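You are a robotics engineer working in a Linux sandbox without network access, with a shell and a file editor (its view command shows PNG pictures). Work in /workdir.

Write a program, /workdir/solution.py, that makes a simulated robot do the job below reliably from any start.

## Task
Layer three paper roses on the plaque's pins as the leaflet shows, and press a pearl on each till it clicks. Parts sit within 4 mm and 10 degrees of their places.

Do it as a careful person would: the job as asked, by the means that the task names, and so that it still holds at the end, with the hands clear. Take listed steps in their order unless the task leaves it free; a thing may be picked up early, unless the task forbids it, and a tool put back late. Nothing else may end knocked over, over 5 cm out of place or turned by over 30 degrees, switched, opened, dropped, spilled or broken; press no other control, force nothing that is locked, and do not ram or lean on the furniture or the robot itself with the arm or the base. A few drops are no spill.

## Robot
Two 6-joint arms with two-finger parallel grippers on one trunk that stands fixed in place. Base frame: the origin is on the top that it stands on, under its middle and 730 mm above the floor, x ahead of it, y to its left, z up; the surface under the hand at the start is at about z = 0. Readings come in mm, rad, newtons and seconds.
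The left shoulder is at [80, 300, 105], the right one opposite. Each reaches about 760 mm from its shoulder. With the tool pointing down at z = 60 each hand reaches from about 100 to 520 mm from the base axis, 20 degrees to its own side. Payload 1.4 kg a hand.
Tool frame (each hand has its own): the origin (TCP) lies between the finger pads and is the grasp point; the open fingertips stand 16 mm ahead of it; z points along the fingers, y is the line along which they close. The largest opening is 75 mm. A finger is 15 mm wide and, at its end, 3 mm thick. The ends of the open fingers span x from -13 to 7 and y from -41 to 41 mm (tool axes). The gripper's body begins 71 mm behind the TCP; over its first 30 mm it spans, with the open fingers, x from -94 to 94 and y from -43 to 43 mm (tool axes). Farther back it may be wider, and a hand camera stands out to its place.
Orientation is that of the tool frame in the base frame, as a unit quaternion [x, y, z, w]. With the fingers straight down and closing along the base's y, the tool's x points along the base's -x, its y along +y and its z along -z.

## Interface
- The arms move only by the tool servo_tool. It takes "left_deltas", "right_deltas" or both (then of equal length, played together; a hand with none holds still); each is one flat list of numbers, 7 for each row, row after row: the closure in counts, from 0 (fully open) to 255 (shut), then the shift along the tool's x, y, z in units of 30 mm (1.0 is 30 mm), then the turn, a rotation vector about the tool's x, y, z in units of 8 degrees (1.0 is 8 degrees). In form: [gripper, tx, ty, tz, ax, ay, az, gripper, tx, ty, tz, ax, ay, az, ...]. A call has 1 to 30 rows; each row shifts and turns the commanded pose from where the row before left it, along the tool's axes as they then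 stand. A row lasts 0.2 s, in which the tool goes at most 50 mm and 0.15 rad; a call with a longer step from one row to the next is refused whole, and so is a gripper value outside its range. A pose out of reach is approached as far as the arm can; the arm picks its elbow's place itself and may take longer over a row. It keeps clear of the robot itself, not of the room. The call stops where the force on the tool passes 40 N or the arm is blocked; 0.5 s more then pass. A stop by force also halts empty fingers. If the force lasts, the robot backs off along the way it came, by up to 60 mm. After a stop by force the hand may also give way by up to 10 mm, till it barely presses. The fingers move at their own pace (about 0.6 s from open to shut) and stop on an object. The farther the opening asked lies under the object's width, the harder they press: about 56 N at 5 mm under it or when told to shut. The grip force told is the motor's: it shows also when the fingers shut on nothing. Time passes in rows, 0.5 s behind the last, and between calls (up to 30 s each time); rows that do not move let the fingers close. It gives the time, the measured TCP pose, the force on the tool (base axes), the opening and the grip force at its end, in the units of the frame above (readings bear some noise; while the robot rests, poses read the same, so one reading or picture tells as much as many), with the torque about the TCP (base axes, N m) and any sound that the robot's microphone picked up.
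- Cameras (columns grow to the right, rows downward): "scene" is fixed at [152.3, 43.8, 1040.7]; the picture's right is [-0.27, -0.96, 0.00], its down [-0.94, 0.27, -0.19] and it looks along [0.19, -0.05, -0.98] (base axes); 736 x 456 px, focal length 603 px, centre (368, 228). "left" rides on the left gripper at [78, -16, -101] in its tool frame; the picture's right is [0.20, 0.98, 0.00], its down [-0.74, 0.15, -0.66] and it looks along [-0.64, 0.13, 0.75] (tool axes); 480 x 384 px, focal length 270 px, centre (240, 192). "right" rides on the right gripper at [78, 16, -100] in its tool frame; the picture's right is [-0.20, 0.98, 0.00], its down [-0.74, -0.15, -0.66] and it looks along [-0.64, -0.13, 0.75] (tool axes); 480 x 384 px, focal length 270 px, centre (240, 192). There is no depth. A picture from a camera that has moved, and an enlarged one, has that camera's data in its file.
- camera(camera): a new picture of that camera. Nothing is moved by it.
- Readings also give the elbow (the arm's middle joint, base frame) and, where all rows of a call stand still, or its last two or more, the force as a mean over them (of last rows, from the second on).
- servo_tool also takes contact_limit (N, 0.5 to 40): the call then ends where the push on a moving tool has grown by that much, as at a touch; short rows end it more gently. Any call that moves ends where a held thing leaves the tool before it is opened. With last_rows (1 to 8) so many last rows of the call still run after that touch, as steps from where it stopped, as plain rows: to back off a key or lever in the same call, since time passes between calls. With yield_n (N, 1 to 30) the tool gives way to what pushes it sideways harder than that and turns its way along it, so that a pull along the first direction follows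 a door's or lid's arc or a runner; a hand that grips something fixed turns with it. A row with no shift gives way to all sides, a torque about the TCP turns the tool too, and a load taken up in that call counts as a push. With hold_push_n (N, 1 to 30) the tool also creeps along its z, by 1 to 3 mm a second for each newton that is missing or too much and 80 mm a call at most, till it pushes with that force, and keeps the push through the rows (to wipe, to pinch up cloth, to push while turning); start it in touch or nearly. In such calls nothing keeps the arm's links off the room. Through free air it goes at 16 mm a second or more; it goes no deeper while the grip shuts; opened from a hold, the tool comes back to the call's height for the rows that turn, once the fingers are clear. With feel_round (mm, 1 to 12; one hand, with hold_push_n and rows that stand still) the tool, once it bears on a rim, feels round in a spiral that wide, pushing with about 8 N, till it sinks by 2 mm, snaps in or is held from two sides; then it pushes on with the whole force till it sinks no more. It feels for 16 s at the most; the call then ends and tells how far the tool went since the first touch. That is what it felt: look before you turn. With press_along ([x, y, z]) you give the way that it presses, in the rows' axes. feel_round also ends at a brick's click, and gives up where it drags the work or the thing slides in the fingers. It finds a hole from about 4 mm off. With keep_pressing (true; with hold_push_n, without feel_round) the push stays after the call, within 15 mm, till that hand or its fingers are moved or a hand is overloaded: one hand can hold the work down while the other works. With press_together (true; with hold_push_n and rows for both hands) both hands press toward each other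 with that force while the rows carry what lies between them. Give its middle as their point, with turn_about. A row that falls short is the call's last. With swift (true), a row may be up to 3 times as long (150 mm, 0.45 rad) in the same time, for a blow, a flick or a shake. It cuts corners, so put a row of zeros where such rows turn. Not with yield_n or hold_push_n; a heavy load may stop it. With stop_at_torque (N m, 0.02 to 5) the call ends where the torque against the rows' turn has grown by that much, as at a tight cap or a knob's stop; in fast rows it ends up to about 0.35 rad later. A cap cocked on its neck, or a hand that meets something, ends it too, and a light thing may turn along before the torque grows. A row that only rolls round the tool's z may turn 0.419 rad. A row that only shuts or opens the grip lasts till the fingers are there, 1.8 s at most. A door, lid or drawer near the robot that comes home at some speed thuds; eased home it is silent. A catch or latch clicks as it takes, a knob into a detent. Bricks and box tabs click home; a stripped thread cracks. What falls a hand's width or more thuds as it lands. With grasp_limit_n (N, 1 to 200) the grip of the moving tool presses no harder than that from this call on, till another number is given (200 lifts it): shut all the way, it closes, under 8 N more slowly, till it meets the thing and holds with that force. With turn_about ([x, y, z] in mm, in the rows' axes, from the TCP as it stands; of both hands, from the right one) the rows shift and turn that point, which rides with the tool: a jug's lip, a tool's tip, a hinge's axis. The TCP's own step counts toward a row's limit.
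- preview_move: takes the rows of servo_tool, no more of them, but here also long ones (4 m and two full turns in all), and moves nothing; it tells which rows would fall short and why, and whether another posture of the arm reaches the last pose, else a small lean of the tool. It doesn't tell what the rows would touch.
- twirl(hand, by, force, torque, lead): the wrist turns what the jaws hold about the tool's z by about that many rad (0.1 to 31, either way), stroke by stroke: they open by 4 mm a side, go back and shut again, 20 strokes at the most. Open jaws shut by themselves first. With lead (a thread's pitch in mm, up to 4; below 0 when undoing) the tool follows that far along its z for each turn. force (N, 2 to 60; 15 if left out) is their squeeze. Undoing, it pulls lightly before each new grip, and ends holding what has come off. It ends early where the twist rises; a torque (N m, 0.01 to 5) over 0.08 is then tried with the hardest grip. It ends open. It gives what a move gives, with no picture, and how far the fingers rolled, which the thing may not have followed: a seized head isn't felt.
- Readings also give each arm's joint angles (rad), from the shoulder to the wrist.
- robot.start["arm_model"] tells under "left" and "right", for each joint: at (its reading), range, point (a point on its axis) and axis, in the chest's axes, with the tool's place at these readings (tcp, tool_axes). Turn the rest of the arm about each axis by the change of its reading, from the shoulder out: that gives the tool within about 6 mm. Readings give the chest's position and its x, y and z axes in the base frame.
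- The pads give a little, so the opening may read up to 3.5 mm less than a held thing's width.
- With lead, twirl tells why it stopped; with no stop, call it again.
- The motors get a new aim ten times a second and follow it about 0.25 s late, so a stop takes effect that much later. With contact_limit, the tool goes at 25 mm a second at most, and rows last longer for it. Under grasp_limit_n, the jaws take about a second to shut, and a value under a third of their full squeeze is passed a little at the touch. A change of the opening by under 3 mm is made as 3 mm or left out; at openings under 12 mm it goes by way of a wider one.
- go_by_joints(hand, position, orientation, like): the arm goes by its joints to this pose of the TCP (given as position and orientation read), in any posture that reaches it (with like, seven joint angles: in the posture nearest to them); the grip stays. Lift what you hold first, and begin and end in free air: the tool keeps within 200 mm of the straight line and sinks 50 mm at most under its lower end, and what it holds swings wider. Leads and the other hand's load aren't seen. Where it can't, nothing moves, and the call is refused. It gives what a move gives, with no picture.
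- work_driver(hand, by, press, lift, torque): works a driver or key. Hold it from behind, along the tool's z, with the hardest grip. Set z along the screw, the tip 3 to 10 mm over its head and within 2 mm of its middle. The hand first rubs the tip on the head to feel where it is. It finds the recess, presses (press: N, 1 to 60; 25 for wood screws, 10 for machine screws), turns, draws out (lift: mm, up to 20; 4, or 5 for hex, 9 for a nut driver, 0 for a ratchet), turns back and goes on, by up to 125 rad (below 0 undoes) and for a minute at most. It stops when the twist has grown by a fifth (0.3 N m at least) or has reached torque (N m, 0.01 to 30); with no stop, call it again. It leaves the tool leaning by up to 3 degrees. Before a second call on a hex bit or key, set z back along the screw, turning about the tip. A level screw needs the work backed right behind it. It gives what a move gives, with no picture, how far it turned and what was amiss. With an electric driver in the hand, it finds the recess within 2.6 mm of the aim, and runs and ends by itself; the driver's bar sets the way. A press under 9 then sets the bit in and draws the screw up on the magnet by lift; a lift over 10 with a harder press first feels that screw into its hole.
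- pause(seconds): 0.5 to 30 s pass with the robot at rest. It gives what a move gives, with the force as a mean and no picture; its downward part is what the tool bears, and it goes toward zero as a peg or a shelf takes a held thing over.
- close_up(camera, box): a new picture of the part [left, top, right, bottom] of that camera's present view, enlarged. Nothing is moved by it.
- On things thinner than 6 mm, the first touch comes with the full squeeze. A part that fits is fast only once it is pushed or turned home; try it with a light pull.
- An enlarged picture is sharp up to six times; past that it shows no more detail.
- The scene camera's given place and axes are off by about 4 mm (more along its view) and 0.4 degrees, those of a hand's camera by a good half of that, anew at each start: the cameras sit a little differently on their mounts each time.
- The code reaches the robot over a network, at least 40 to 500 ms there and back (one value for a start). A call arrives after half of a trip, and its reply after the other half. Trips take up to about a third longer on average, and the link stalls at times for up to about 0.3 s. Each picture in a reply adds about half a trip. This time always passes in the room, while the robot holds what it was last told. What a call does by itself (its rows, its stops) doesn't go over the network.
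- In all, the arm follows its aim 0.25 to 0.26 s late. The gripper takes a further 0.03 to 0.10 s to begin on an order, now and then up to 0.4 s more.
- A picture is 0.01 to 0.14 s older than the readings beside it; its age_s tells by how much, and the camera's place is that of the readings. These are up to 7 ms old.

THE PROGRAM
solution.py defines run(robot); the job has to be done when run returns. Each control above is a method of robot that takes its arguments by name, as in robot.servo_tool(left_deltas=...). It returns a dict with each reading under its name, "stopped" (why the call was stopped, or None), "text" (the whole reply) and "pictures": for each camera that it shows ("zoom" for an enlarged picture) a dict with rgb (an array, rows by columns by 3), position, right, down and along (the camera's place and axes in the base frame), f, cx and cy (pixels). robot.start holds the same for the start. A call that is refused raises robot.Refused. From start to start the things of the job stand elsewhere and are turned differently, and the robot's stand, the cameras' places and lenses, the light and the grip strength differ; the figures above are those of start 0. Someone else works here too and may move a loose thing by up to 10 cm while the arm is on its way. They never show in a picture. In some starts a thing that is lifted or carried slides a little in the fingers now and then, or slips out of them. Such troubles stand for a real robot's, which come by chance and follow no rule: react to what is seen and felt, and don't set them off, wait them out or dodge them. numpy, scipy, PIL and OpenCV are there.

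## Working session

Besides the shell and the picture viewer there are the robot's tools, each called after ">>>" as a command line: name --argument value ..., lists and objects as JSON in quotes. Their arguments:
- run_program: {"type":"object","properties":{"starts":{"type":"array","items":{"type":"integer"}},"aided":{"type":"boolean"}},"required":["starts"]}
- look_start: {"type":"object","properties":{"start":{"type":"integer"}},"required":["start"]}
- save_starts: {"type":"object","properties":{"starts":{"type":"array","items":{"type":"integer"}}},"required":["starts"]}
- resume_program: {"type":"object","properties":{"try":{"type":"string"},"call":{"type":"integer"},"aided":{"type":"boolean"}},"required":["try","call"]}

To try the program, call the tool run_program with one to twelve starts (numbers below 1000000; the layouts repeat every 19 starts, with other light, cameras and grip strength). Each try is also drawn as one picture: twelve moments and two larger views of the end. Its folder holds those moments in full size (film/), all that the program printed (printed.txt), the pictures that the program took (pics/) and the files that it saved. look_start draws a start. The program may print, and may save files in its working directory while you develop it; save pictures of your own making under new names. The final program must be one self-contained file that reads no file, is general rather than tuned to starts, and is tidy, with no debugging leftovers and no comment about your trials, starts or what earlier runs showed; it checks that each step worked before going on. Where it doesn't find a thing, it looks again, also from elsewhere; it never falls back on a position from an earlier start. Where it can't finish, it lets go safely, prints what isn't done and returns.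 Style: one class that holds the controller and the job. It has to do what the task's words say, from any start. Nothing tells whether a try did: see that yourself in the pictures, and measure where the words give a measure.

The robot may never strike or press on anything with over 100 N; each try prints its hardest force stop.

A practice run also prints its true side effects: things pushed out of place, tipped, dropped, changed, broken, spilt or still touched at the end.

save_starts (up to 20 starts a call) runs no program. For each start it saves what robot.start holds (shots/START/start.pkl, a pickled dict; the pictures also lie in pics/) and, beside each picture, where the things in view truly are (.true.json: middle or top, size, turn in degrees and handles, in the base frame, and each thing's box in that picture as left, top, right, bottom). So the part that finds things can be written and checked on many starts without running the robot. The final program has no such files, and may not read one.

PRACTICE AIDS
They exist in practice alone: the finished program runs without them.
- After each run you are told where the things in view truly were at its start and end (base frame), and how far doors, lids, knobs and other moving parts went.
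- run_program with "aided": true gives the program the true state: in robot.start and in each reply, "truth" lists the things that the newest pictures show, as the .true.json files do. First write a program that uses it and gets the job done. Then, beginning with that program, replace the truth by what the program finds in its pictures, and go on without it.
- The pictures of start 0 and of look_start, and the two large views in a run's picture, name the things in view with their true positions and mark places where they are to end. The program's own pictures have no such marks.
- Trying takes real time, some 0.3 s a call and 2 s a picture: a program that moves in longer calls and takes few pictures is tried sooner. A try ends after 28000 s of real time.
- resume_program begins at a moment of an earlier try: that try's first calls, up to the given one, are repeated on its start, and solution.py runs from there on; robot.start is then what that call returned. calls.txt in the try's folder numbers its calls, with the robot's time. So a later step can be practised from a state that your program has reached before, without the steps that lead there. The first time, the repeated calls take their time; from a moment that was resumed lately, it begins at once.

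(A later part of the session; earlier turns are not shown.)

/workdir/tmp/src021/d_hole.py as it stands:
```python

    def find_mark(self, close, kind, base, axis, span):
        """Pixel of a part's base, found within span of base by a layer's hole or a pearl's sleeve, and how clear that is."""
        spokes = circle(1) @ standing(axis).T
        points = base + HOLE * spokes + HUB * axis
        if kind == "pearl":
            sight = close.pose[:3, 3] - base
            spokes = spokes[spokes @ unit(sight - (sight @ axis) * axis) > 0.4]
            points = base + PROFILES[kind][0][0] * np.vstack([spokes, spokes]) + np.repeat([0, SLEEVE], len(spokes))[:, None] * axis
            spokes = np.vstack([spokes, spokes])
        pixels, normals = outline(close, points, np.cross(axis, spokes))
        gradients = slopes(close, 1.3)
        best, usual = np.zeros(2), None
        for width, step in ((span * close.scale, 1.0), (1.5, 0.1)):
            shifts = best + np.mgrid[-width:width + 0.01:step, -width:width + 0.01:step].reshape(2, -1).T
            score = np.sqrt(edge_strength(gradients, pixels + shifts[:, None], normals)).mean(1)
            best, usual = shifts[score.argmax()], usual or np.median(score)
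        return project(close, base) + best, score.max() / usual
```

View /workdir/tmp/a.png

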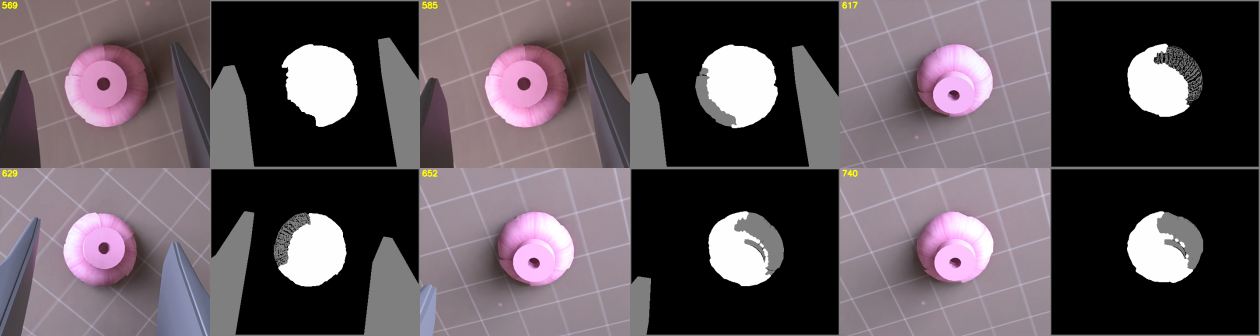

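```bash
cd /workdir; wc -l src/*.py; cat src/a_head.py src/b_arm.py
```

```text
  221 src/a_head.py
  269 src/b_arm.py
  286 src/c_see.py
   21 src/d_hole.py
  236 src/d_parts.py
  175 src/e_plan.py
   70 src/f_round.py
  212 src/g_hold.py
  123 src/h_job.py
    4 src/z_tail.py
 1617 total
"""Layer three paper roses on the plaque's pins and press a pearl on each.

The hand cameras find their true place from the grid of the mat, which corrects the soft arms.
Lengths are in mm and angles in rad, in a frame that is tied to the mat's grid.
"""
from contextlib import suppress
from types import SimpleNamespace as Record

import cv2
import numpy as np
from scipy import ndimage
from scipy.spatial.transform import Rotation

SIDES = ("left", "right")
UP = np.array([0.0, 0.0, 1.0])

# The mat, the plaque and its pins (in the plaque's frame, from left to right).
MAT_TOP, GRID = 9.0, 20.0
MAT_HALF = np.array([160.0, 380.0])
PLAQUE_EDGE, PLAQUE_TOP, PIN_TOP = 22.15, 23.0, 53.0
PLAQUE_HALF = np.array([62.0, 114.85])
PINS = np.array([[12.0, 72.0], [24.0, 0.0], [12.0, -72.0]])
# The leaflet stands behind the mat and leans back: its foot from the mat's middle, half its width, its slope.
LEAFLET_FOOT, LEAFLET_HALF, LEAFLET_SLOPE = 186.0, 215.0, 0.36
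# Other things, up to this high, lie beyond the mat's right end.
CLUTTER_HEIGHT = 110.0

# The leaflet's recipe: the kinds in their order, and the roses' colours from left to right.
STEPS = ("leaf", "large", "medium", "small", "pearl")
ROSES = ("pink", "yellow", "teal")
KINDS_OF_COLOUR = dict(green=STEPS[:1], pink=STEPS[1:4], teal=STEPS[1:4], yellow=STEPS[1:], white=STEPS[4:])
# Outlines of the parts (radius, height above the base), and their widths between the pads.
PROFILES = dict(leaf=((12, 0), (12, 4.5), (23, 7.5), (27.7, 11.8)), large=((10.5, 0), (10.5, 4.5), (19, 7.2), (23.3, 12)),
                medium=((9, 0), (9, 4.5), (14.7, 7.2), (17.5, 13.2)), small=((7.5, 0), (7.5, 4.5), (10.2, 7.5), (11.8, 13.4)),
                pearl=((6.25, 0), (6.25, 7.5), (7, 13.2), (5.9, 16), (3.6, 17.5), (0.5, 18)))
WIDTHS = dict(leaf=58.0, large=47.0, medium=36.0, small=25.0, pearl=14.0)
# The tilts, in degrees, in which a part can rest on level ground.
RESTS = dict(leaf=(0, 180), large=(0, 180), medium=(0, 180), small=(0, 61, 180), pearl=(0, 90))
SQUEEZE = dict(leaf=4, large=4, medium=4, small=4, pearl=20)
# Up to this lean of the tool, in degrees, its camera still sees the hole of a held part.
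HOLE_IN_VIEW = dict(leaf=24, large=20, medium=12, small=4, pearl=12)
NAMES = dict(leaf="leaf layer", large="large petal layer", medium="medium petal layer", small="small petal layer", pearl="pearl")
# Heights above a part's base: its middle, a layer's hub, the next layer's base, a pearl's sleeve and its top.
MIDDLE, HUB, PITCH, SLEEVE, PEARL = 7.0, 4.5, 5.5, 7.5, 18.0
# The radius of a layer's hole, and how far it rises for each rad that the layer tips.
HOLE, TIPPING_LEVER = 2.55, 14.0

# The gripper, in its tool frame: straight pieces of one finger's outline, with sample counts.
TIP = 16.0
FINGER_OUTLINE = (((-7.0, -0.1, 14.3), (-46.7, 2.1, -29.8), 14), ((5.7, 2.5, 16.4), (6.0, 7.0, -8.1), 10),
                  ((6.2, 8.8, -15.2), (6.3, 19.8, -41.6), 12), ((6.7, 2.1, 13.9), (4.1, 2.6, 17.8), 4),
                  ((4.8, 0.3, 16.0), (-2.4, 0.2, 15.8), 5))
FULL_OPENING, SPARE_OPENING = 75.0, 14.0
CAMERA, WRIST = (78.0, 0.0, -101.0), (0.0, 0.0, -200.0)
# Leans of the tool from straight down: to take and set down parts, and to turn over one that lies on its face.
LEANS = np.radians([-40, -36, -32, -28, -22, -15, -8, 0, 4, 8, 12, 16, 20, 24, 28, 32, 36, 40])
FLIP_LEANS = np.radians([-60, 60])
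CLEAR_HEIGHT, SHOULDER_HEIGHT = 80.0, 105.0
# Where each hand looks first: distance from its arm's foot, degrees to its own side, height, lean.
FIRST_LOOKS = ((360, -20, 115, 0), (370, -45, 115, 0), (210, -65, 115, -8), (140, -35, 110, -10), (140, 25, 125, -5), (250, 15, 135, 0))
PARKING = (170, 50, 170, 15)
# Ways to look the table over: the shift of the grid of looks, and their height.
SEARCHES = (((0, 0), 110), ((-60, 80), 140), ((10, -50), 105), ((-30, 30), 125))

# How far a joint trails its aim through friction, before anything is learnt.
FRICTION = np.array([0.006, 0.023, 0.019, 0.015, 0.012, 0.015])
FRICTION_BIAS = np.array([0.0, -0.005, 0.002, -0.001, 0.0, 0.0])
# The most that a part is pushed onto its pin with (N), and the shoulder's stiffness (N mm per rad).
GENTLE_PUSH, SHOULDER_STIFFNESS = 4.5, 80000.0
# Spread of the arm's errors: joint zeros, sag, play, base place, tool mount, local remainder.
ERROR_SPREAD = np.r_[[0.012, 0.015, 0.025, 0.04, 0.03, 0.05], [1e-6, 0.006, 0.015, 0.02, 0.008, 1e-6], [0.0008] * 6,
                     [40.0, 40.0, 2.5], [0.7] * 3, [0.003] * 3, [0.7] * 3, [0.003] * 3]
ERROR_MEAN = np.r_[[0, -0.01, 0, 0, 0, 0], [0, 0.012, 0, 0.05, 0.005, 0],
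                   [-0.003, -0.0015, -0.0005, -0.001, -0.002, -0.001], [0] * 15]


def frame(rotation=None, position=(0.0, 0.0, 0.0)):
    pose = np.eye(4)
    if rotation is not None:
        pose[:3, :3] = rotation
    pose[:3, 3] = position
    return pose


def turn(vector):
    return cv2.Rodrigues(np.asarray(vector, float))[0]


def turn_vector(rotation):
    return Rotation.from_matrix(rotation).as_rotvec()


def inverse(pose):
    return frame(pose[:3, :3].T, -pose[:3, :3].T @ pose[:3, 3])


def carry(pose, points):
    return np.asarray(points, float) @ pose[:3, :3].T + pose[:3, 3]


def difference(pose, other):
    """The shift and the turn, in outer axes, that lead from other to pose."""
    return np.r_[pose[:3, 3] - other[:3, 3], turn_vector(pose[:3, :3] @ other[:3, :3].T)]


def nudged(pose, step):
    return frame(turn(step[3:6]) @ pose[:3, :3], pose[:3, 3] + step[:3])


def lifted(pose, rise):
    return frame(pose[:3, :3], pose[:3, 3] + rise * UP)


def unit(vectors):
    return vectors / np.linalg.norm(vectors, axis=-1, keepdims=True)


def square_up(matrix):
    left, _, right = np.linalg.svd(np.asarray(matrix, float))
    return left @ right


def attitude(heading, lean):
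    """Tool orientation with the camera behind the fingers, which lean from straight down toward the heading."""
    return turn([0, 0, heading]) @ turn([0, -lean, 0]) @ np.diag([-1.0, 1.0, -1.0])


def pose_with(rotation, place, point=(0.0, 0.0, TIP)):
    """Tool pose that brings a point of the tool, by default between the fingertips, to a place."""
    return frame(rotation, place - rotation @ point)


def circle(radius, count=48):
    angle = np.arange(count) * 2 * np.pi / count
    return radius * np.c_[np.cos(angle), np.sin(angle), np.zeros(count)]


def box_distance(offsets, half):
    """Distance of points from the edge of a centred rectangle; below zero inside."""
    beyond = abs(offsets) - half
    return np.linalg.norm(np.maximum(beyond, 0), axis=-1) + np.minimum(beyond.max(-1), 0)


def wrapped(angle):
    return (angle + np.pi) % (2 * np.pi) - np.pi


def standing(axes):
    """Rotations that tip the z axis over to these directions."""
    hinge = np.cross(UP, axes + np.array([1e-9, 0, 0]))
    angle = np.arccos(np.clip(axes[..., 2:], -1, 1))
    return Rotation.from_rotvec(unit(hinge) * angle).as_matrix()


def skin(kind):
    """Points all over a part's hull, from its middle, and their normals, as long as their share of the area."""
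    corners = np.array([(0, 0), *PROFILES[kind], (0, PROFILES[kind][-1][1])], float)
    spacing, points, normals = 0.9 + WIDTHS[kind] / 25, [], []
    for first, last in zip(corners, corners[1:]):
        outward, upward = last - first
        area = np.pi * (first[0] + last[0]) * np.hypot(outward, upward)
        index = np.arange(int(area / spacing ** 2) + 1) + 0.5
        share = index / len(index)
        if outward:
            share = (np.sqrt(first[0] ** 2 + share * (last[0] ** 2 - first[0] ** 2)) - first[0]) / outward
        spokes = np.c_[np.cos(2.4 * index), np.sin(2.4 * index), 0 * index]
        points.append((first[0] + share * outward)[:, None] * spokes + np.outer(first[1] + share * upward - MIDDLE, UP))
        normals.append(unit(upward * spokes - outward * UP) * area / len(index))
    return np.vstack(points), np.vstack(normals)


def project(view, points, pose=None):
    local = carry(inverse(view.pose if pose is None else pose), points)
    return local[..., :2] / np.maximum(local[..., 2:], 1.0) * view.focal + view.centre


def rays(view, pixels, pose=None):
    flat = (np.asarray(pixels, float) - view.centre) / view.focal
    return np.concatenate([flat, np.ones(flat.shape[:-1] + (1,))], -1) @ (view.pose if pose is None else pose)[:3, :3].T


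def on_level(view, pixels, height):
    ray = rays(view, pixels)
    return view.pose[:3, 3] + ray * (height - view.pose[2, 3]) / np.minimum(ray[..., 2:], -1e-3)


def sample(image, pixels):
    """The image's values at any array of pixel places; zero outside."""
    flat = np.asarray(pixels, np.float32).reshape(-1, 2)
    padded = np.zeros(((len(flat) // 1024 + 1) * 1024, 2), np.float32)
    padded[:len(flat)] = flat
    values = cv2.remap(image, padded.reshape(-1, 1024, 2), None, cv2.INTER_LINEAR)
    return values.reshape((-1,) + image.shape[2:])[:len(flat)].reshape(np.shape(pixels)[:-1] + image.shape[2:])


def widened(mask, radius):
    return cv2.distanceTransform((~mask).astype(np.uint8), cv2.DIST_L2, 5) <= radius


def opened(mask, radius):
    """What is left of a mask where a disc of this radius fits into it."""
    return widened(~widened(~mask, radius), radius) & mask


def slopes(view, blur):
    """Gradients of brightness and of two hues, along the columns and along the rows."""
    level = np.log(view.rgb.astype(np.float32) + 10)
    level = np.dstack([level.mean(2), level[..., 0] - level[..., 2], level[..., 0] - level[..., 1]])
    return [ndimage.gaussian_filter(level, (blur, blur, 0), order=order) for order in ((0, 1, 0), (1, 0, 0))]


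def edge_strength(gradients, pixels, normals):
    across = sample(gradients[0], pixels) * normals[..., :1] + sample(gradients[1], pixels) * normals[..., 1:]
    return np.linalg.norm(across, axis=-1)


def outline(view, points, tangents, pose=None):
    """Pixels of points on a curve, and the curve's normals there."""
    pixels = project(view, points, pose)
    along = unit(project(view, points + 0.01 * unit(tangents), pose) - pixels + 1e-9)
    return pixels, along[..., ::-1] * [1, -1]


class RoseJob:
    """The controller of the two arms, and the job."""

    def __init__(self, robot):
        self.robot = robot
        self.hands = {side: self.new_hand(side) for side in SIDES if robot}  # DEV: self.hands = {side: self.new_hand(side) for side in SIDES}
        self.mat = self.plaque = None
        self.parts, self.last_seen = [], {}
        self.heights = [0] * len(ROSES)
        self.has_clicked = self.may_be_on_pin = self.sees_plaque = False
        self.skins = {kind: skin(kind) for kind in STEPS}
        self.random = np.random.default_rng(0)

    # ---------------------------------------------------------------- the arms

    def new_hand(self, side):
        start = self.robot.start
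        model, real = start["arm_model"][side], [0, 1, 3, 4, 5, 6]
        chest = np.array(start["chest position"])
        hand = Record(side=side, zero=np.array(model["at"])[real], limits=np.array(model["range"])[real],
                      points=np.array(model["point"])[real] + chest, axes=unit(np.array(model["axis"])[real]),
                      rest=frame(square_up(np.transpose(model["tool_axes"])), model["tcp"] + chest),
                      errors=ERROR_MEAN.copy(), doubt=np.diag(ERROR_SPREAD ** 2),
                      friction=np.array([-FRICTION, FRICTION]) + FRICTION_BIAS, play=np.zeros(6), stuck=np.zeros(6),
                      grip=0, load=None, goal=None, misses=[], middle=0.0, mat_colour=np.array([120.0, 100.0, 100.0]), knows_mat=False, parked=False, adrift=False)
        hand.joints = self.joints_of(hand, start)
        hand.aim = hand.joints.copy()
        hand.opening = start[side + "_opening"]
        hand.mount = inverse(self.chain(hand, hand.joints)[0]) @ self.view_of(start["pictures"][side]).pose
        hand.told_mount = hand.mount
        return hand

    @staticmethod
    def chain(hand, joints):
        """Pose of the tool at these joint angles, and its Jacobian."""
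        rotation, shift = np.eye(3), np.zeros(3)
        points, axes = np.empty((6, 3)), np.empty((6, 3))
        for index, (axis, point, angle) in enumerate(zip(hand.axes, hand.points, joints - hand.zero)):
            points[index], axes[index] = rotation @ point + shift, rotation @ axis
            rotation = rotation @ turn(axis * angle)
            shift = points[index] - rotation @ point
        pose = frame(rotation, shift) @ hand.rest
        return pose, np.vstack([np.cross(axes, pose[:3, 3] - points).T, axes.T])

    def joints_of(self, hand, reply):
        """Joint angles of a reply, sharpened by its finer reading of the tool's place."""
        joints = np.delete(reply[hand.side + "_joint angles"], 2)
        pose, jacobian = self.chain(hand, joints)
        lever = jacobian[:3]
        miss = reply[hand.side + "_position"] - pose[:3, 3]
        return joints + lever.T @ np.linalg.solve(lever @ lever.T + 1e4 * np.eye(3), miss)

    def bending(self, hand, joints):
        """How the joint errors (zeros, sag under weight, play) add to the joint angles."""
        pose, jacobian = self.chain(hand, joints)
        weight = -(jacobian[2] + np.cross(jacobian[3:].T, pose[:3, :3] @ [-40, 0, -130])[:, 2]) / 400
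        return np.hstack([np.eye(6), np.diag(weight), np.diag(hand.play)])

    def tool(self, hand, joints=None):
        """True pose of the tool, as far as the arm's errors are known."""
        joints = hand.joints if joints is None else joints
        pose = self.chain(hand, joints + self.bending(hand, joints) @ hand.errors[:18])[0] @ nudged(np.eye(4), hand.errors[21:27])
        return nudged(pose, hand.errors[27:] + np.r_[hand.errors[18:21], 0, 0, 0])

    def camera(self, hand):
        """True pose of the hand's camera, and how it depends on the arm's errors."""
        tool = self.tool(hand)
        pose = tool @ hand.mount
        swing = np.eye(6)
        swing[:3, 3:] = np.cross(pose[:3, 3] - tool[:3, 3], np.eye(3))
        joints = swing @ self.chain(hand, hand.joints)[1] @ self.bending(hand, hand.joints)
        return pose, np.hstack([joints, np.eye(6)[:, :3], swing @ np.kron(np.eye(2), tool[:3, :3]), swing])

    def learn(self, hand, pose, certainty):
        """Kalman update of the arm's errors from a camera pose with its information matrix."""
        before, doubt = hand.errors.copy(), hand.doubt
        for _ in range(3):
            expected, effect = self.camera(hand)
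            gain = doubt @ effect.T @ np.linalg.solve(certainty @ effect @ doubt @ effect.T + np.eye(6), certainty)
            hand.errors = before + gain @ (difference(pose, expected) + effect @ (hand.errors - before))
        hand.doubt = doubt - gain @ effect @ doubt

    def reach(self, hand, pose, margin=0.06):
        """Joint readings at which the tool truly has this pose; None if it is out of reach."""
        goal = nudged(pose, -hand.errors[27:] - np.r_[hand.errors[18:21], 0, 0, 0]) @ inverse(nudged(np.eye(4), hand.errors[21:27]))
        outward = goal[:2, 3] - hand.points[0, :2]
        bearing = np.arctan2(outward[1], outward[0])
        roll = wrapped(np.arctan2(-goal[0, 1], goal[1, 1]) - bearing)
        joints = np.array([bearing * hand.axes[0, 2], 0.3, 1.5, 1.0, np.pi / 2, roll * hand.axes[5, 2]])
        for _ in range(14):
            now, jacobian = self.chain(hand, joints)
            step = np.linalg.lstsq(jacobian, difference(goal, now), rcond=None)[0]
            joints = joints + step / max(1.0, abs(step).max() / 0.5)
            if abs(step).max() < 1e-3:
                joints = joints - self.bending(hand, joints - hand.errors[:6]) @ hand.errors[:18]
                inside = (joints > hand.limits[:, 0] + margin) & (joints < hand.limits[:, 1] - margin)
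                return joints if inside.all() and joints[2] > 0.35 else None
        return None

    def reach_leaning(self, hand, pose):
        """Like reach, but the tool leans outward about its fingertips as far as it must."""
        tips = carry(pose, [0, 0, TIP])
        axis = np.cross(unit(np.r_[tips[:2] - hand.points[0, :2], 0]), UP)
        for lean in np.radians([0, 1, 2, 4, 6, 9, 12, 16, 20, 25, 30, 36]):
            joints = self.reach(hand, pose_with(turn(axis * lean) @ pose[:3, :3], tips), 0.04)
            if joints is not None:
                return joints
        return None

    # ---------------------------------------------------------------- moving

    def note(self, reply):
        """Take over a reply's readings."""
        for hand in self.hands.values():
            joints = self.joints_of(hand, reply)
            moved = np.linalg.norm(joints - hand.joints)
            if moved > 0.003:
                fade = np.r_[np.ones(27), np.full(6, np.exp(-0.05 - moved / 0.4))]
                hand.errors = hand.errors * fade
                hand.doubt = hand.doubt * np.outer(fade, fade) + np.diag(ERROR_SPREAD ** 2 * (1 - fade ** 2))
            hand.joints, hand.opening = joints, reply[hand.side + "_opening"]
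        self.has_clicked |= any(sound in str(reply.get("heard")) for sound in ("snap", "click"))
        return reply

    def rows_to(self, hand, aim):
        """Rows that take the commanded pose on to a joint aim."""
        step = inverse(self.chain(hand, hand.aim)[0]) @ self.chain(hand, aim)[0]
        shift, twist = step[:3, 3], turn_vector(step[:3, :3])
        if np.linalg.norm(shift) > 48 or np.linalg.norm(twist) > 0.145:
            return self.rows_to(hand, (hand.aim + aim) / 2) + self.rows_to(hand, aim)
        hand.aim = np.array(aim)
        return [[hand.grip, *(shift / 30), *(twist / np.radians(8))]]

    def play_aims(self, hand, aims, **options):
        """Send joint aims to the arm, one row or more for each."""
        rows = [row for aim in aims for row in self.rows_to(hand, aim)]
        was_adrift, hand.adrift = hand.adrift, True
        for first in range(0, len(rows), 30):
            deltas = np.round(rows[first:first + 30], 7).ravel().tolist()
            reply = self.note(self.robot.servo_tool(**{hand.side + "_deltas": deltas}, **options))
            if reply["stopped"] or "out of reach" in reply["text"]:
                raise RuntimeError(reply["stopped"] or "the arm can't get there")
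        hand.adrift = was_adrift
        if hand.load and hand.opening < hand.load.width - 5:
            raise RuntimeError("the part has slipped out of the fingers")

    def regain(self, hand):
        """After a move that was cut short, lift the tool, and make its commanded pose known by commanding it outright."""
        for swing in (0.0, 0.15, 0.15, 0.3):
            hand.aim = hand.joints
            aside = hand.joints - np.eye(6)[0] * swing * np.sign(hand.joints[0])
            higher = self.above(hand, aside, max(CLEAR_HEIGHT + 10 - self.lowest(self.tool(hand)), 10))
            with suppress(RuntimeError):
                self.pass_through(hand, [aside, higher] if swing else [higher], 15)
                break
        pose = self.chain(hand, hand.aim)[0]
        self.note(self.robot.go_by_joints(hand=hand.side, position=pose[:3, 3].tolist(), like=np.insert(hand.aim, 2, 0).tolist(),
                                          orientation=Rotation.from_matrix(pose[:3, :3]).as_quat().tolist()))
        hand.adrift = False

    def follow(self, hand, path):
        """Lead the joints along a path, aiming ahead of each by its friction, and leave them slack at its end."""
        start, aims = hand.joints, []
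        place, sense = start.copy(), np.zeros(6)
        middle, half = hand.friction.mean(0), np.diff(hand.friction, axis=0)[0] / 2
        for joints in path:
            moving = abs(joints - place) > 0.0008
            sense = np.where(moving, np.sign(joints - place), sense)
            place = np.where(moving, joints, place)
            aims.append(place + middle + sense * half + hand.stuck * (hand.stuck * sense > 0))
        aims = np.clip(aims + aims[-1:] * 2 + [place + middle], *(hand.limits + [0.002, -0.002]).T)
        self.play_aims(hand, aims)
        if abs(hand.joints - place).max() > 0.15:
            hand.adrift = True
            raise RuntimeError("the arm hasn't followed")
        went = hand.joints - start
        stayed = (abs(went) < 0.0012) & (abs(place - start) < 0.02)
        hand.stuck = np.where(stayed, np.clip(hand.stuck * (hand.stuck * sense >= 0) + 0.15 * sense * FRICTION,
                                              -0.6 * FRICTION, 0.6 * FRICTION), 0)
        for index in np.flatnonzero(sense * ~stayed):
            lag = np.clip(sense[index] * (aims[-2, index] - hand.joints[index]), 0.4 * FRICTION[index], 1.7 * FRICTION[index])
            side = int(sense[index] > 0)
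            hand.friction[side, index] += 0.25 * (sense[index] * lag - hand.friction[side, index])
        hand.play = np.where(sense * ~stayed != 0, sense, hand.play)

    def leg(self, hand, start, end, step=30.0):
        """Joint path that takes the tool straight from start to end, easing in and out."""
        first, last = self.chain(hand, start)[0], self.chain(hand, end)[0]
        length = max(np.linalg.norm(last[:3, 3] - first[:3, 3]) / step, abs(end - start).max() / 0.12)
        share = np.linspace(0, 1, int(1.3 * length) + 3)[1:]
        base = hand.points[0, :2]
        nearest = min(np.linalg.norm(first[:2, 3] - base), np.linalg.norm(last[:2, 3] - base), 280)
        path = []
        for part in share - 0.6 * np.sin(2 * np.pi * share) / (2 * np.pi):
            joints = start + part * (end - start)
            goal = first[:3, 3] + part * (last[:3, 3] - first[:3, 3])
            goal[:2] = base + (goal[:2] - base) * max(1.0, nearest / np.linalg.norm(goal[:2] - base))
            for _ in range(3):
                pose, jacobian = self.chain(hand, joints)
                spread = np.array([[1, 0, 0, 0, 0, 0], [0, 1, 0, -1, 0, 0], [0, 0, 1, -1, 0, 0]], float).T
                if joints[3] > hand.limits[3, 1] - 0.06:
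                    spread[3] = 0
                joints = joints + spread @ np.linalg.solve(jacobian[:3] @ spread, goal - pose[:3, 3])
                joints = np.clip(joints, hand.limits[:, 0] + 0.05, hand.limits[:, 1] - 0.05)
            path.append(joints)
        return path[:-1] + [end]

    def pass_through(self, hand, stops, step):
        path = [hand.joints]
        for joints in stops:
            path += self.leg(hand, path[-1], joints, step)
        self.follow(hand, path[1:])

    def above(self, hand, joints, rise):
        """Joint angles with the tool higher than at these: straight up, or else by the shoulder alone."""
        higher = self.reach_leaning(hand, lifted(self.tool(hand, joints), rise))
        return joints + np.eye(6)[1] * rise / self.chain(hand, joints)[1][2, 1] if higher is None else higher

    def go(self, hand, pose, step=30.0, rise=0.0, fall=0.0):
        """Take the tool straight to a true pose, but for a rise at the start and a fall at the end."""
        end = self.reach_leaning(hand, pose)
        if end is None:
            raise RuntimeError("a pose is out of reach")
        stops = [self.above(hand, joints, height) for joints, height in ((hand.joints, rise), (end, fall)) if height > 5]
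        self.pass_through(hand, stops + [end], step)

    def levers(self, hand, place):
        """How each joint moves a place that rides with the tool."""
        jacobian = self.chain(hand, hand.joints)[1]
        return jacobian[:3] + np.cross(jacobian[3:].T, place - self.tool(hand)[:3, 3]).T

    def sink(self, hand, point, height):
        """Lower a point of the tool to a height by the shoulder alone; where it touches, push with a few newtons at most."""
        lever = -self.levers(hand, carry(self.tool(hand), point))[2, 1]
        aim, friction, hand.play[1] = hand.aim.copy(), hand.friction[1, 1], 1
        aim[1] = hand.joints[1] + friction
        for _ in range(14):
            now, lag = carry(self.tool(hand), point)[2], aim[1] - hand.joints[1]
            if now > PIN_TOP + 1:
                friction = min(lag, 2 * FRICTION[1])
            step = min(now - height + 0.5, 3.0, (friction + GENTLE_PUSH * lever / SHOULDER_STIFFNESS - lag) * lever)
            if step < 0.5:
                break
            aim[1] += step / lever
            self.play_aims(hand, [aim] * 2)
        aim[1] = hand.joints[1] + hand.friction[:, 1].mean()
        self.play_aims(hand, [aim] * 2)

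    def shift(self, hand, place, by, leeway=0.7):
        """Shift a place that rides with the tool a little, by two wrist joints and, beyond its leeway, the shoulder."""
        lever, change = self.levers(hand, place), np.zeros(6)
        change[[1, 3, 4]] = np.linalg.solve(lever[:, [1, 3, 4]], by)
        change[abs(change) * np.linalg.norm(lever, axis=0) < [1, leeway, 1, 0.25, 0.25, 1]] = 0
        self.follow(hand, [hand.joints + change])

    def bear_down(self, hand, most, is_through):
        """Press straight down, harder and harder, by aiming up to so many mm too deep; then ease off."""
        slack, lever = hand.aim, self.chain(hand, hand.joints)[1][2]
        for excess in np.arange(10.0, most + 1, 4.0):
            self.play_aims(hand, [slack - excess * lever / (lever @ lever)] * 3)
            if is_through():
                break
        self.play_aims(hand, [slack] * 2)

    def set_grip(self, hand, opening, rows=1, **options):
        hand.grip = int(round(np.clip(255 * (1 - opening / FULL_OPENING), 0, 255)))
        self.play_aims(hand, [hand.aim] * rows, **options)
```

```bash
cd /workdir; cat src/c_see.py src/d_hole.py
```

```text
    # ---------------------------------------------------------------- the cameras' true places

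    @staticmethod
    def view_of(picture):
        pose = frame(square_up(np.transpose([picture["right"], picture["down"], picture["along"]])), picture["position"])
        return Record(rgb=np.asarray(picture["rgb"]), focal=picture["f"], pose=pose,
                      centre=np.array([picture["cx"], picture["cy"]]) - 0.5)

    def hand_view(self, hand, picture):
        """A picture from the hand, with the camera's pose; the joint readings are brought up to its time."""
        view = self.view_of(picture)
        pose, jacobian = self.chain(hand, hand.joints)
        hand.joints = hand.joints + np.linalg.solve(jacobian, difference(view.pose @ inverse(hand.told_mount), pose))
        view.pose, view.side = self.camera(hand)[0], hand.side
        return view

    def look(self, hand):
        view = self.hand_view(hand, self.robot.camera(camera=hand.side)["pictures"][hand.side])
        self.locate(hand, view)
        return view

    def enlarge(self, hand, view, point, radius):
        """An enlarged picture round a point of the view that the hand still has."""
        size = np.array(view.rgb.shape[1::-1], float)
        half = size / size[1] * max(radius * view.focal / np.linalg.norm(point - view.pose[:3, 3]), size[1] / 12)
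        middle = np.clip(project(view, point), half, size - half)
        box = np.r_[middle - half, middle + half].round().tolist()
        close = self.hand_view(hand, self.robot.close_up(camera=hand.side, box=box)["pictures"]["zoom"])
        close.scale = close.focal / np.linalg.norm(point - view.pose[:3, 3])
        close.free = self.free_of_gripper(hand, close)
        left, top, right, bottom = map(int, box)
        gain = np.median(close.rgb, (0, 1)) / np.median(view.rgb[top:bottom, left:right], (0, 1))
        close.mat_colour = view.mat_colour * gain
        return close

    @staticmethod
    def finger_outline(opening):
        points, tangents = [], []
        for sign in (-1, 1):
            for first, last, count in FINGER_OUTLINE:
                ends = (np.array([first, last]) + [0, opening / 2, 0]) * [1, sign, 1]
                points.append(np.linspace(ends[0], ends[1], count))
                tangents.append(np.tile(ends[1] - ends[0], (count, 1)))
        return np.vstack(points), np.vstack(tangents)

    def fit_mount(self, hand, views):
        """Find where the camera sits on the gripper from the outline of the open fingers."""
        view, told = views[0], hand.mount
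        gradients = [slopes(each, 1.2) for each in views]
        points, tangents = self.finger_outline(FULL_OPENING)

        def strength(pixels, normals):
            return np.mean([np.minimum(edge_strength(each, pixels, normals), 0.12) for each in gradients], 0)

        shifts = np.mgrid[-7:7.1:0.5, -7:7.1:0.5, -12:12.1:1.0].reshape(3, -1).T @ told[:3, :3].T
        score = strength(project(view, points - shifts[:, None], told), outline(view, points, tangents, told)[1])
        change = np.r_[shifts[np.minimum(score, 0.05).mean(1).argmax()], 0, 0, 0]
        for span in (2.5, 1.5, 1.2, 1.2):
            pixels, normals = outline(view, points, tangents, nudged(told, change))
            offsets = np.linspace(-span, span, 31)
            found = strength(pixels[:, None] + offsets[:, None] * normals[:, None], normals[:, None])
            miss = (found ** 6) @ offsets / ((found ** 6).sum(1) + 1e-15)
            weight = np.minimum(found.max(1) / 0.05, 1) / (1 + (2 * miss / span) ** 2) / 0.4 ** 2
            effect = np.transpose([((project(view, points, nudged(told, change + 1e-4 * each)) - pixels) * normals).sum(1)
                                   for each in np.eye(6)]) / 1e-4
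            prior = np.diag([1 / 4.0 ** 2] * 3 + [1 / 0.003 ** 2] * 3)
            change += np.linalg.solve((effect.T * weight) @ effect + prior, (effect.T * weight) @ miss - prior @ change)
        hand.mount = nudged(told, change)

    @staticmethod
    def free_of_gripper(hand, view):
        """1 where the view shows the room, 0 on its own gripper and at its border."""
        finger = np.array([(7, 0, 16), (7, 3, 16), (-6, 0, 16), (-6, 3, 16), (7, 8, -12), (-30, 0, -12), (7, 0, -12)])
        root = np.array([(7, 8, -12), (-30, 0, -12), (7, 0, -12), (8, 28, -55), (-75, 0, -62), (10, -1, -70), (8, 30, -70)])
        shapes = [(shape + [0, hand.opening / 2, 0]) * [1, sign, 1] for shape in (finger, root) for sign in (-1, 1)]
        shapes.append(np.array([(x, y, z) for x in (-60, 8) for y in (-60, 60) for z in (-68, -90)]))
        free = np.zeros(view.rgb.shape[:2], np.float32)
        free[1:-1, 1:-1] = 1
        for shape in shapes:
            cv2.fillConvexPoly(free, cv2.convexHull(project(view, shape, hand.mount).round().astype(np.int32)), 0)
        return cv2.erode(free, np.ones((5, 5), np.uint8))

    @staticmethod
    def grid_pieces(view):
        """Straight pieces of the mat's light lines: their ends, the axis that they cross, and their lengths."""
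        rgb = view.rgb.astype(np.float32)
        level = np.log(rgb.mean(2) + 8)
        du, dv, duu, duv, dvv = (ndimage.gaussian_filter(level, 1.1, order=order)
                                 for order in ((0, 1), (1, 0), (0, 2), (1, 1), (2, 0)))
        bend = (duu + dvv) / 2 - np.hypot((duu - dvv) / 2, duv)
        angle = np.arctan2(-2 * duv, dvv - duu) / 2
        normal = np.dstack([np.cos(angle), np.sin(angle)])
        offset = -(du * normal[..., 0] + dv * normal[..., 1]) / np.minimum(bend, -1e-6)
        red, green, blue = np.moveaxis(cv2.GaussianBlur(rgb, (0, 0), 2.0), 2, 0)
        ridge = (bend < -0.006) & (abs(duu + dvv - bend) < -0.45 * bend) & (abs(offset) * abs(normal).max(2) < 0.6)
        ridge &= (red > 0.98 * green) & (red < 1.5 * green) & (blue > 0.8 * green) & (blue < 1.12 * red)
        ridge[:3] = ridge[-3:] = ridge[:, :3] = ridge[:, -3:] = False
        rows, columns = np.nonzero(ridge)
        pixels = np.c_[columns, rows] + normal[ridge] * offset[ridge][:, None]
        run = abs(on_level(view, pixels + normal[ridge][:, ::-1] * [1, -1], MAT_TOP) - on_level(view, pixels, MAT_TOP))
        pieces = []
        for axis in (0, 1):
            chosen = (run[:, axis] < 0.58 * run[:, 1 - axis]) & (rays(view, pixels)[:, 2] < -0.2)
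            mask = np.zeros(ridge.shape, np.uint8)
            mask[rows[chosen], columns[chosen]] = 1
            count, labels = cv2.connectedComponents(mask)
            label, own = labels[rows[chosen], columns[chosen]], pixels[chosen]
            size = np.maximum(np.bincount(label, minlength=count), 1)
            middle = np.transpose([np.bincount(label, each, count) / size for each in own.T])
            u, v = (own - middle[label]).T
            uu, uv, vv = (np.bincount(label, each, count) / size for each in (u * u, u * v, v * v))
            long = (uu + vv) / 2 + np.hypot((uu - vv) / 2, uv)
            slant = np.arctan2(2 * uv, uu - vv) / 2
            half = np.c_[np.cos(slant), np.sin(slant)] * np.sqrt(long)[:, None]
            straight = (size >= 7) & (uu + vv - long < 0.35 ** 2)
            pieces.append(np.c_[middle - half, middle + half, np.full(count, axis), np.minimum(size, 40)][straight])
        pieces = np.vstack(pieces)
        return pieces[:, :4].reshape(-1, 2, 2), pieces[:, 4].astype(int), pieces[:, 5]

    @staticmethod
    def rough_grid_pose(view, ends, axis, size):
        """Camera pose from the grid alone, but for whole cells sideways."""
        pose = view.pose.copy()
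        along = np.eye(3)[1 - axis]
        for tolerance in (0.1, 0.07, 0.05, 0.03, 0.02, 0.015, 0.01, 0.01):
            sight = rays(view, ends, pose)
            plane = unit(np.cross(sight[:, 0], sight[:, 1]))
            miss, effect = (plane * along).sum(1), np.cross(plane, along)
            weight = size ** 2 / (1 + (miss / tolerance) ** 2) ** 2
            pose[:3, :3] = turn(-np.linalg.solve((effect.T * weight) @ effect + np.eye(3),
                                                 (effect.T * weight) @ miss)) @ pose[:3, :3]
        sight = rays(view, ends.mean(1), pose)
        spread = sight[:, :2] / np.maximum(-sight[:, 2:], 0.05)
        weight = size * (abs(miss) < 0.04) / (1 + (spread ** 2).sum(1))
        heights = pose[2, 3] - MAT_TOP + np.arange(-25, 25, 0.5)
        waves = np.exp(2j * np.pi * heights[:, None] * spread[np.arange(len(axis)), axis] / GRID)
        phases = np.transpose([waves @ (weight * (axis == each)) for each in (0, 1)])
        best = abs(phases).sum(1).argmax()
        place = -np.angle(phases[best]) * GRID / (2 * np.pi)
        pose[:3, 3] = *(place + np.round((pose[:2, 3] - place) / GRID) * GRID), heights[best] + MAT_TOP
        return pose

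    @staticmethod
    def fit_grid(view, ends, axis, size, pose, prior):
        """Refine a camera pose on the grid: the pose, its information matrix and the pieces that fit."""
        pixels, axis, size = ends.reshape(-1, 2), np.repeat(axis, 2), np.repeat(size, 2)
        index, expected = np.arange(len(axis)), view.pose
        for tolerance in (6, 4, 3, 2, 1.5, 1, 0.7, 0.5, 0.4, 0.4):
            sight = rays(view, pixels, pose)
            fall = np.minimum(sight[:, 2], -0.05)
            depth = (MAT_TOP - pose[2, 3]) / fall
            slide = np.eye(3)[axis] - np.outer(sight[index, axis] / fall, UP)
            scale = view.focal / depth / np.linalg.norm(slide, axis=1)
            miss = ((pose[axis, 3] + sight[index, axis] * depth + GRID / 2) % GRID - GRID / 2) * scale
            effect = np.c_[slide, np.cross(sight * depth[:, None], slide)] * scale[:, None]
            weight = size / 20 / (1 + (miss / tolerance) ** 2) ** 2 / max(0.3, tolerance / 2) ** 2
            certainty = (effect.T * weight) @ effect
            pose = nudged(pose, -np.linalg.solve(certainty + prior,
                                                 (effect.T * weight) @ miss + prior @ difference(pose, expected)))
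        return pose, certainty, (abs(miss) < 0.7).reshape(-1, 2).all(1)

    def locate(self, hand, view):
        """Give a hand's view its true pose, and learn the arm's errors from it."""
        view.pose, effect = self.camera(hand)
        view.side, view.opening, view.on_grid = hand.side, hand.opening, np.zeros((0, 2))
        view.free = self.free_of_gripper(hand, view)
        ends, axis, size = self.grid_pieces(view)
        useful = sample(view.free, ends.mean(1)) > 0.99
        if hand.knows_mat:
            useful &= box_distance(on_level(view, ends.mean(1), MAT_TOP)[:, :2] - self.mat, MAT_HALF) < 0
        ends, axis, size = ends[useful], axis[useful], size[useful]
        doubt = effect @ hand.doubt @ effect.T
        for roughly in (False, True)[int(np.trace(doubt[:3, :3]) > 3.0 ** 2):] if len(axis) >= 10 else ():
            start = self.rough_grid_pose(view, ends, axis, size) if roughly else view.pose
            prior = np.linalg.inv(doubt) / (100 if roughly else 1)
            pose, _, fits = self.fit_grid(view, ends, axis, size, start, prior)
            places = on_level(view, ends.mean(1), MAT_TOP)[:, :2]
            near = np.linalg.norm(places - places[:, None], axis=2) < 1.5 * GRID
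            gridded = (near @ (size * fits) > 0.6 * (near @ size)) & (near @ (fits & (axis == 0))) & (near @ (fits & (axis == 1)))
            if (gridded & fits).sum() >= (30 if roughly else 10) and size[gridded].sum() > 0.25 * size.sum():
                pose, certainty, fits = self.fit_grid(view, ends[gridded], axis[gridded], size[gridded], pose, prior)
                if roughly:
                    pose[:2, 3] -= self.whole_cells(difference(pose, view.pose), doubt)
                self.learn(hand, pose, certainty)
                view.pose = self.camera(hand)[0]
                lines = on_level(view, ends[gridded][fits].mean(1), MAT_TOP)
                view.on_grid = lines[:, :2]
                hand.mat_colour = np.median(sample(view.rgb, project(view, lines + [5, 5, 0])), 0)
                break
        view.mat_colour = hand.mat_colour

    @staticmethod
    def whole_cells(miss, doubt):
        """By how many whole cells a grid pose is off, judged by how the arm's errors hang together."""
        likely = doubt[:2, 2:] @ np.linalg.solve(doubt[2:, 2:], miss[2:])
        return np.round((miss[:2] - likely) / GRID) * GRID

    # ---------------------------------------------------------------- the plaque

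    def plaque_frame(self, place=None):
        x, y, angle = self.plaque if place is None else place
        return frame(turn([0, 0, angle]), (x, y, 0))

    def pin(self, index):
        return carry(self.plaque_frame(), [*PINS[index], PIN_TOP])

    def plaque_outline(self, view):
        """Points, in the plaque's frame, where the view sees its top edge right against the mat, and outward normals."""
        eye = carry(inverse(self.plaque_frame()), view.pose[:3, 3])
        points, normals = [np.zeros((0, 3))], [np.zeros((0, 3))]
        for axis in (0, 1):
            for sign in (-1, 1):
                if sign * eye[axis] < PLAQUE_HALF[axis] + 4:
                    run = np.arange(4 - PLAQUE_HALF[1 - axis], PLAQUE_HALF[1 - axis] - 3, 3.0)
                    edge = np.full((len(run), 3), PLAQUE_EDGE)
                    edge[:, axis], edge[:, 1 - axis] = sign * PLAQUE_HALF[axis], run
                    points.append(edge)
                    normals.append(np.tile(sign * np.eye(3)[axis], (len(run), 1)))
        return np.vstack(points), np.vstack(normals)

    def find_plaque(self, views):
        """Rough place of the plaque: the white rectangle in the views, seen from above."""
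        cell, corner = 2.0, np.array([60.0, -400.0])
        places = np.dstack([*np.moveaxis(np.moveaxis(np.mgrid[:260, :400], 0, 2) * cell + corner, 2, 0),
                            np.full((260, 400), PLAQUE_TOP)])
        vote = np.zeros(places.shape[:2], np.float32)
        for view in views:
            pixels = project(view, places)
            white = (sample(view.rgb, pixels) / view.mat_colour).min(2) > 1.4
            vote += (2 * white - 1) * (sample(view.free, pixels) > 0.99)
        best = (0.0, None)
        for angle in np.radians(np.arange(-45, 46, 1.5)):
            local = abs(np.moveaxis(np.mgrid[-75:76, -75:76], 0, 2) * cell @ turn([0, 0, angle])[:2, :2]) - PLAQUE_HALF
            shape = np.where(local.max(2) < 0, 1.0, np.where(local.max(2) < 14, -2.0, 0.0)).astype(np.float32)
            score = cv2.filter2D(np.sign(vote), -1, shape, borderType=cv2.BORDER_CONSTANT)
            if score.max() > best[0]:
                best = score.max(), np.r_[np.array(np.unravel_index(score.argmax(), score.shape)) * cell + corner, angle]
        return best[1] if best[0] * cell ** 2 > 0.3 * 4 * PLAQUE_HALF.prod() else None

    def track_plaque(self, view):
        """Refine the plaque's place, together with the camera's, on its edges; False if they aren't there."""
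        hand = self.hands[view.side]
        effect = self.camera(hand)[1]
        prior = np.zeros((9, 9))
        prior[:6, :6] = np.linalg.inv(effect @ hand.doubt @ effect.T)
        prior[6:, 6:] = np.diag([1 / 3.0 ** 2, 1 / 3.0 ** 2, 1 / 0.03 ** 2])
        points, outward = self.plaque_outline(view)
        level = ndimage.gaussian_filter(view.rgb.min(2).astype(np.float32), 0.7)
        change = np.zeros(9)

        def pixels_of(change, shift=0.0):
            places = carry(self.plaque_frame(self.plaque + change[6:]), points + shift * outward)
            return project(view, places, nudged(view.pose, change))

        free = sample(view.free, pixels_of(change)) > 0.99
        for span in (9.0, 5.0, 2.5, 2.0):
            pixels = pixels_of(change)
            normals = outline(view, carry(self.plaque_frame(), points), np.cross(UP, outward) @ self.plaque_frame()[:3, :3].T)[1]
            normals *= np.sign(((pixels_of(change, 0.5) - pixels) * normals).sum(1))[:, None]
            offsets = np.arange(-span, span + 0.01, 0.25)
            line = pixels[:, None] + offsets[:, None] * normals[:, None]
            inner, outer = sample(level, line - 0.7 * normals[:, None]), sample(level, line + 0.7 * normals[:, None])
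            drop = np.maximum(inner - outer, 0)
            best = drop.argmax(1)
            sharp = drop * (abs(offsets - offsets[best][:, None]) <= 1.0)
            miss = sharp ** 3 @ offsets / ((sharp ** 3).sum(1) + 1e-9)
            edge = pixels + miss[:, None] * normals
            found = free & (sample(level, edge - 2 * normals) > 1.45 * sample(level, edge + 2 * normals) + 4)
            found &= (best > 0) & (best < len(offsets) - 1)
            effect = np.transpose([((pixels_of(change + 1e-4 * each) - pixels) * normals).sum(1) for each in np.eye(9)]) / 1e-4
            step = np.zeros(9)
            for tolerance in (span, span / 2, span / 4):
                weight = found / (1 + ((miss - effect @ step) / tolerance) ** 2) ** 2 / 0.6 ** 2
                step = np.linalg.solve((effect.T * weight) @ effect + prior, (effect.T * weight) @ miss - prior @ change)
            change += step
        fits = found & (abs(miss - effect @ step) < 0.8)
        fewest = min((fits & (outward[:, axis] != 0)).sum() for axis in (0, 1))
        view.plaque_fit = int(fewest), int(fits.sum()), int(free.sum())  # DEV
        unmoved = np.linalg.norm(change[6:] * [1, 1, 100]) < 1.0
        if (fewest < 6 and not unmoved) or fits.sum() < max(15, 0.35 * free.sum()):
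            return False
        self.plaque = self.plaque + change[6:]
        self.learn(hand, nudged(view.pose, change), np.diag([1e4] * 3 + [1e8] * 3))
        view.pose = self.camera(hand)[0]
        return True

    def find_mark(self, close, kind, base, axis):
        """Pixel of a part's base, found near base by the rims of a layer's hole or a pearl's sleeve, and how clear they are."""
        spokes = circle(1) @ standing(axis).T
        sight = close.pose[:3, 3] - base
        slant = sight / (sight @ axis) - axis
        if kind == "pearl":
            radius, height, upper = PROFILES[kind][0][0], SLEEVE, spokes @ unit(slant) > 0.4
            lower = upper
        else:
            radius, height, upper = HOLE, HUB, np.ones(len(spokes), bool)
            lower = np.linalg.norm(HOLE * spokes + HUB * slant, axis=1) < HOLE - 0.3
        points = base + np.vstack([radius * spokes[lower], radius * spokes[upper] + height * axis])
        pixels, normals = outline(close, points, np.cross(axis, np.vstack([spokes[lower], spokes[upper]])))
        gradients = slopes(close, 1.3)
        best, usual = np.zeros(2), None
        for width, step in ((3.5 * close.scale, 1.0), (1.5, 0.1)):
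            shifts = best + np.mgrid[-width:width + 0.01:step, -width:width + 0.01:step].reshape(2, -1).T
            score = np.sqrt(edge_strength(gradients, pixels + shifts[:, None], normals)).mean(1)
            best, usual = shifts[score.argmax()], usual or np.median(score)
        return project(close, base) + best, score.max() / usual
```

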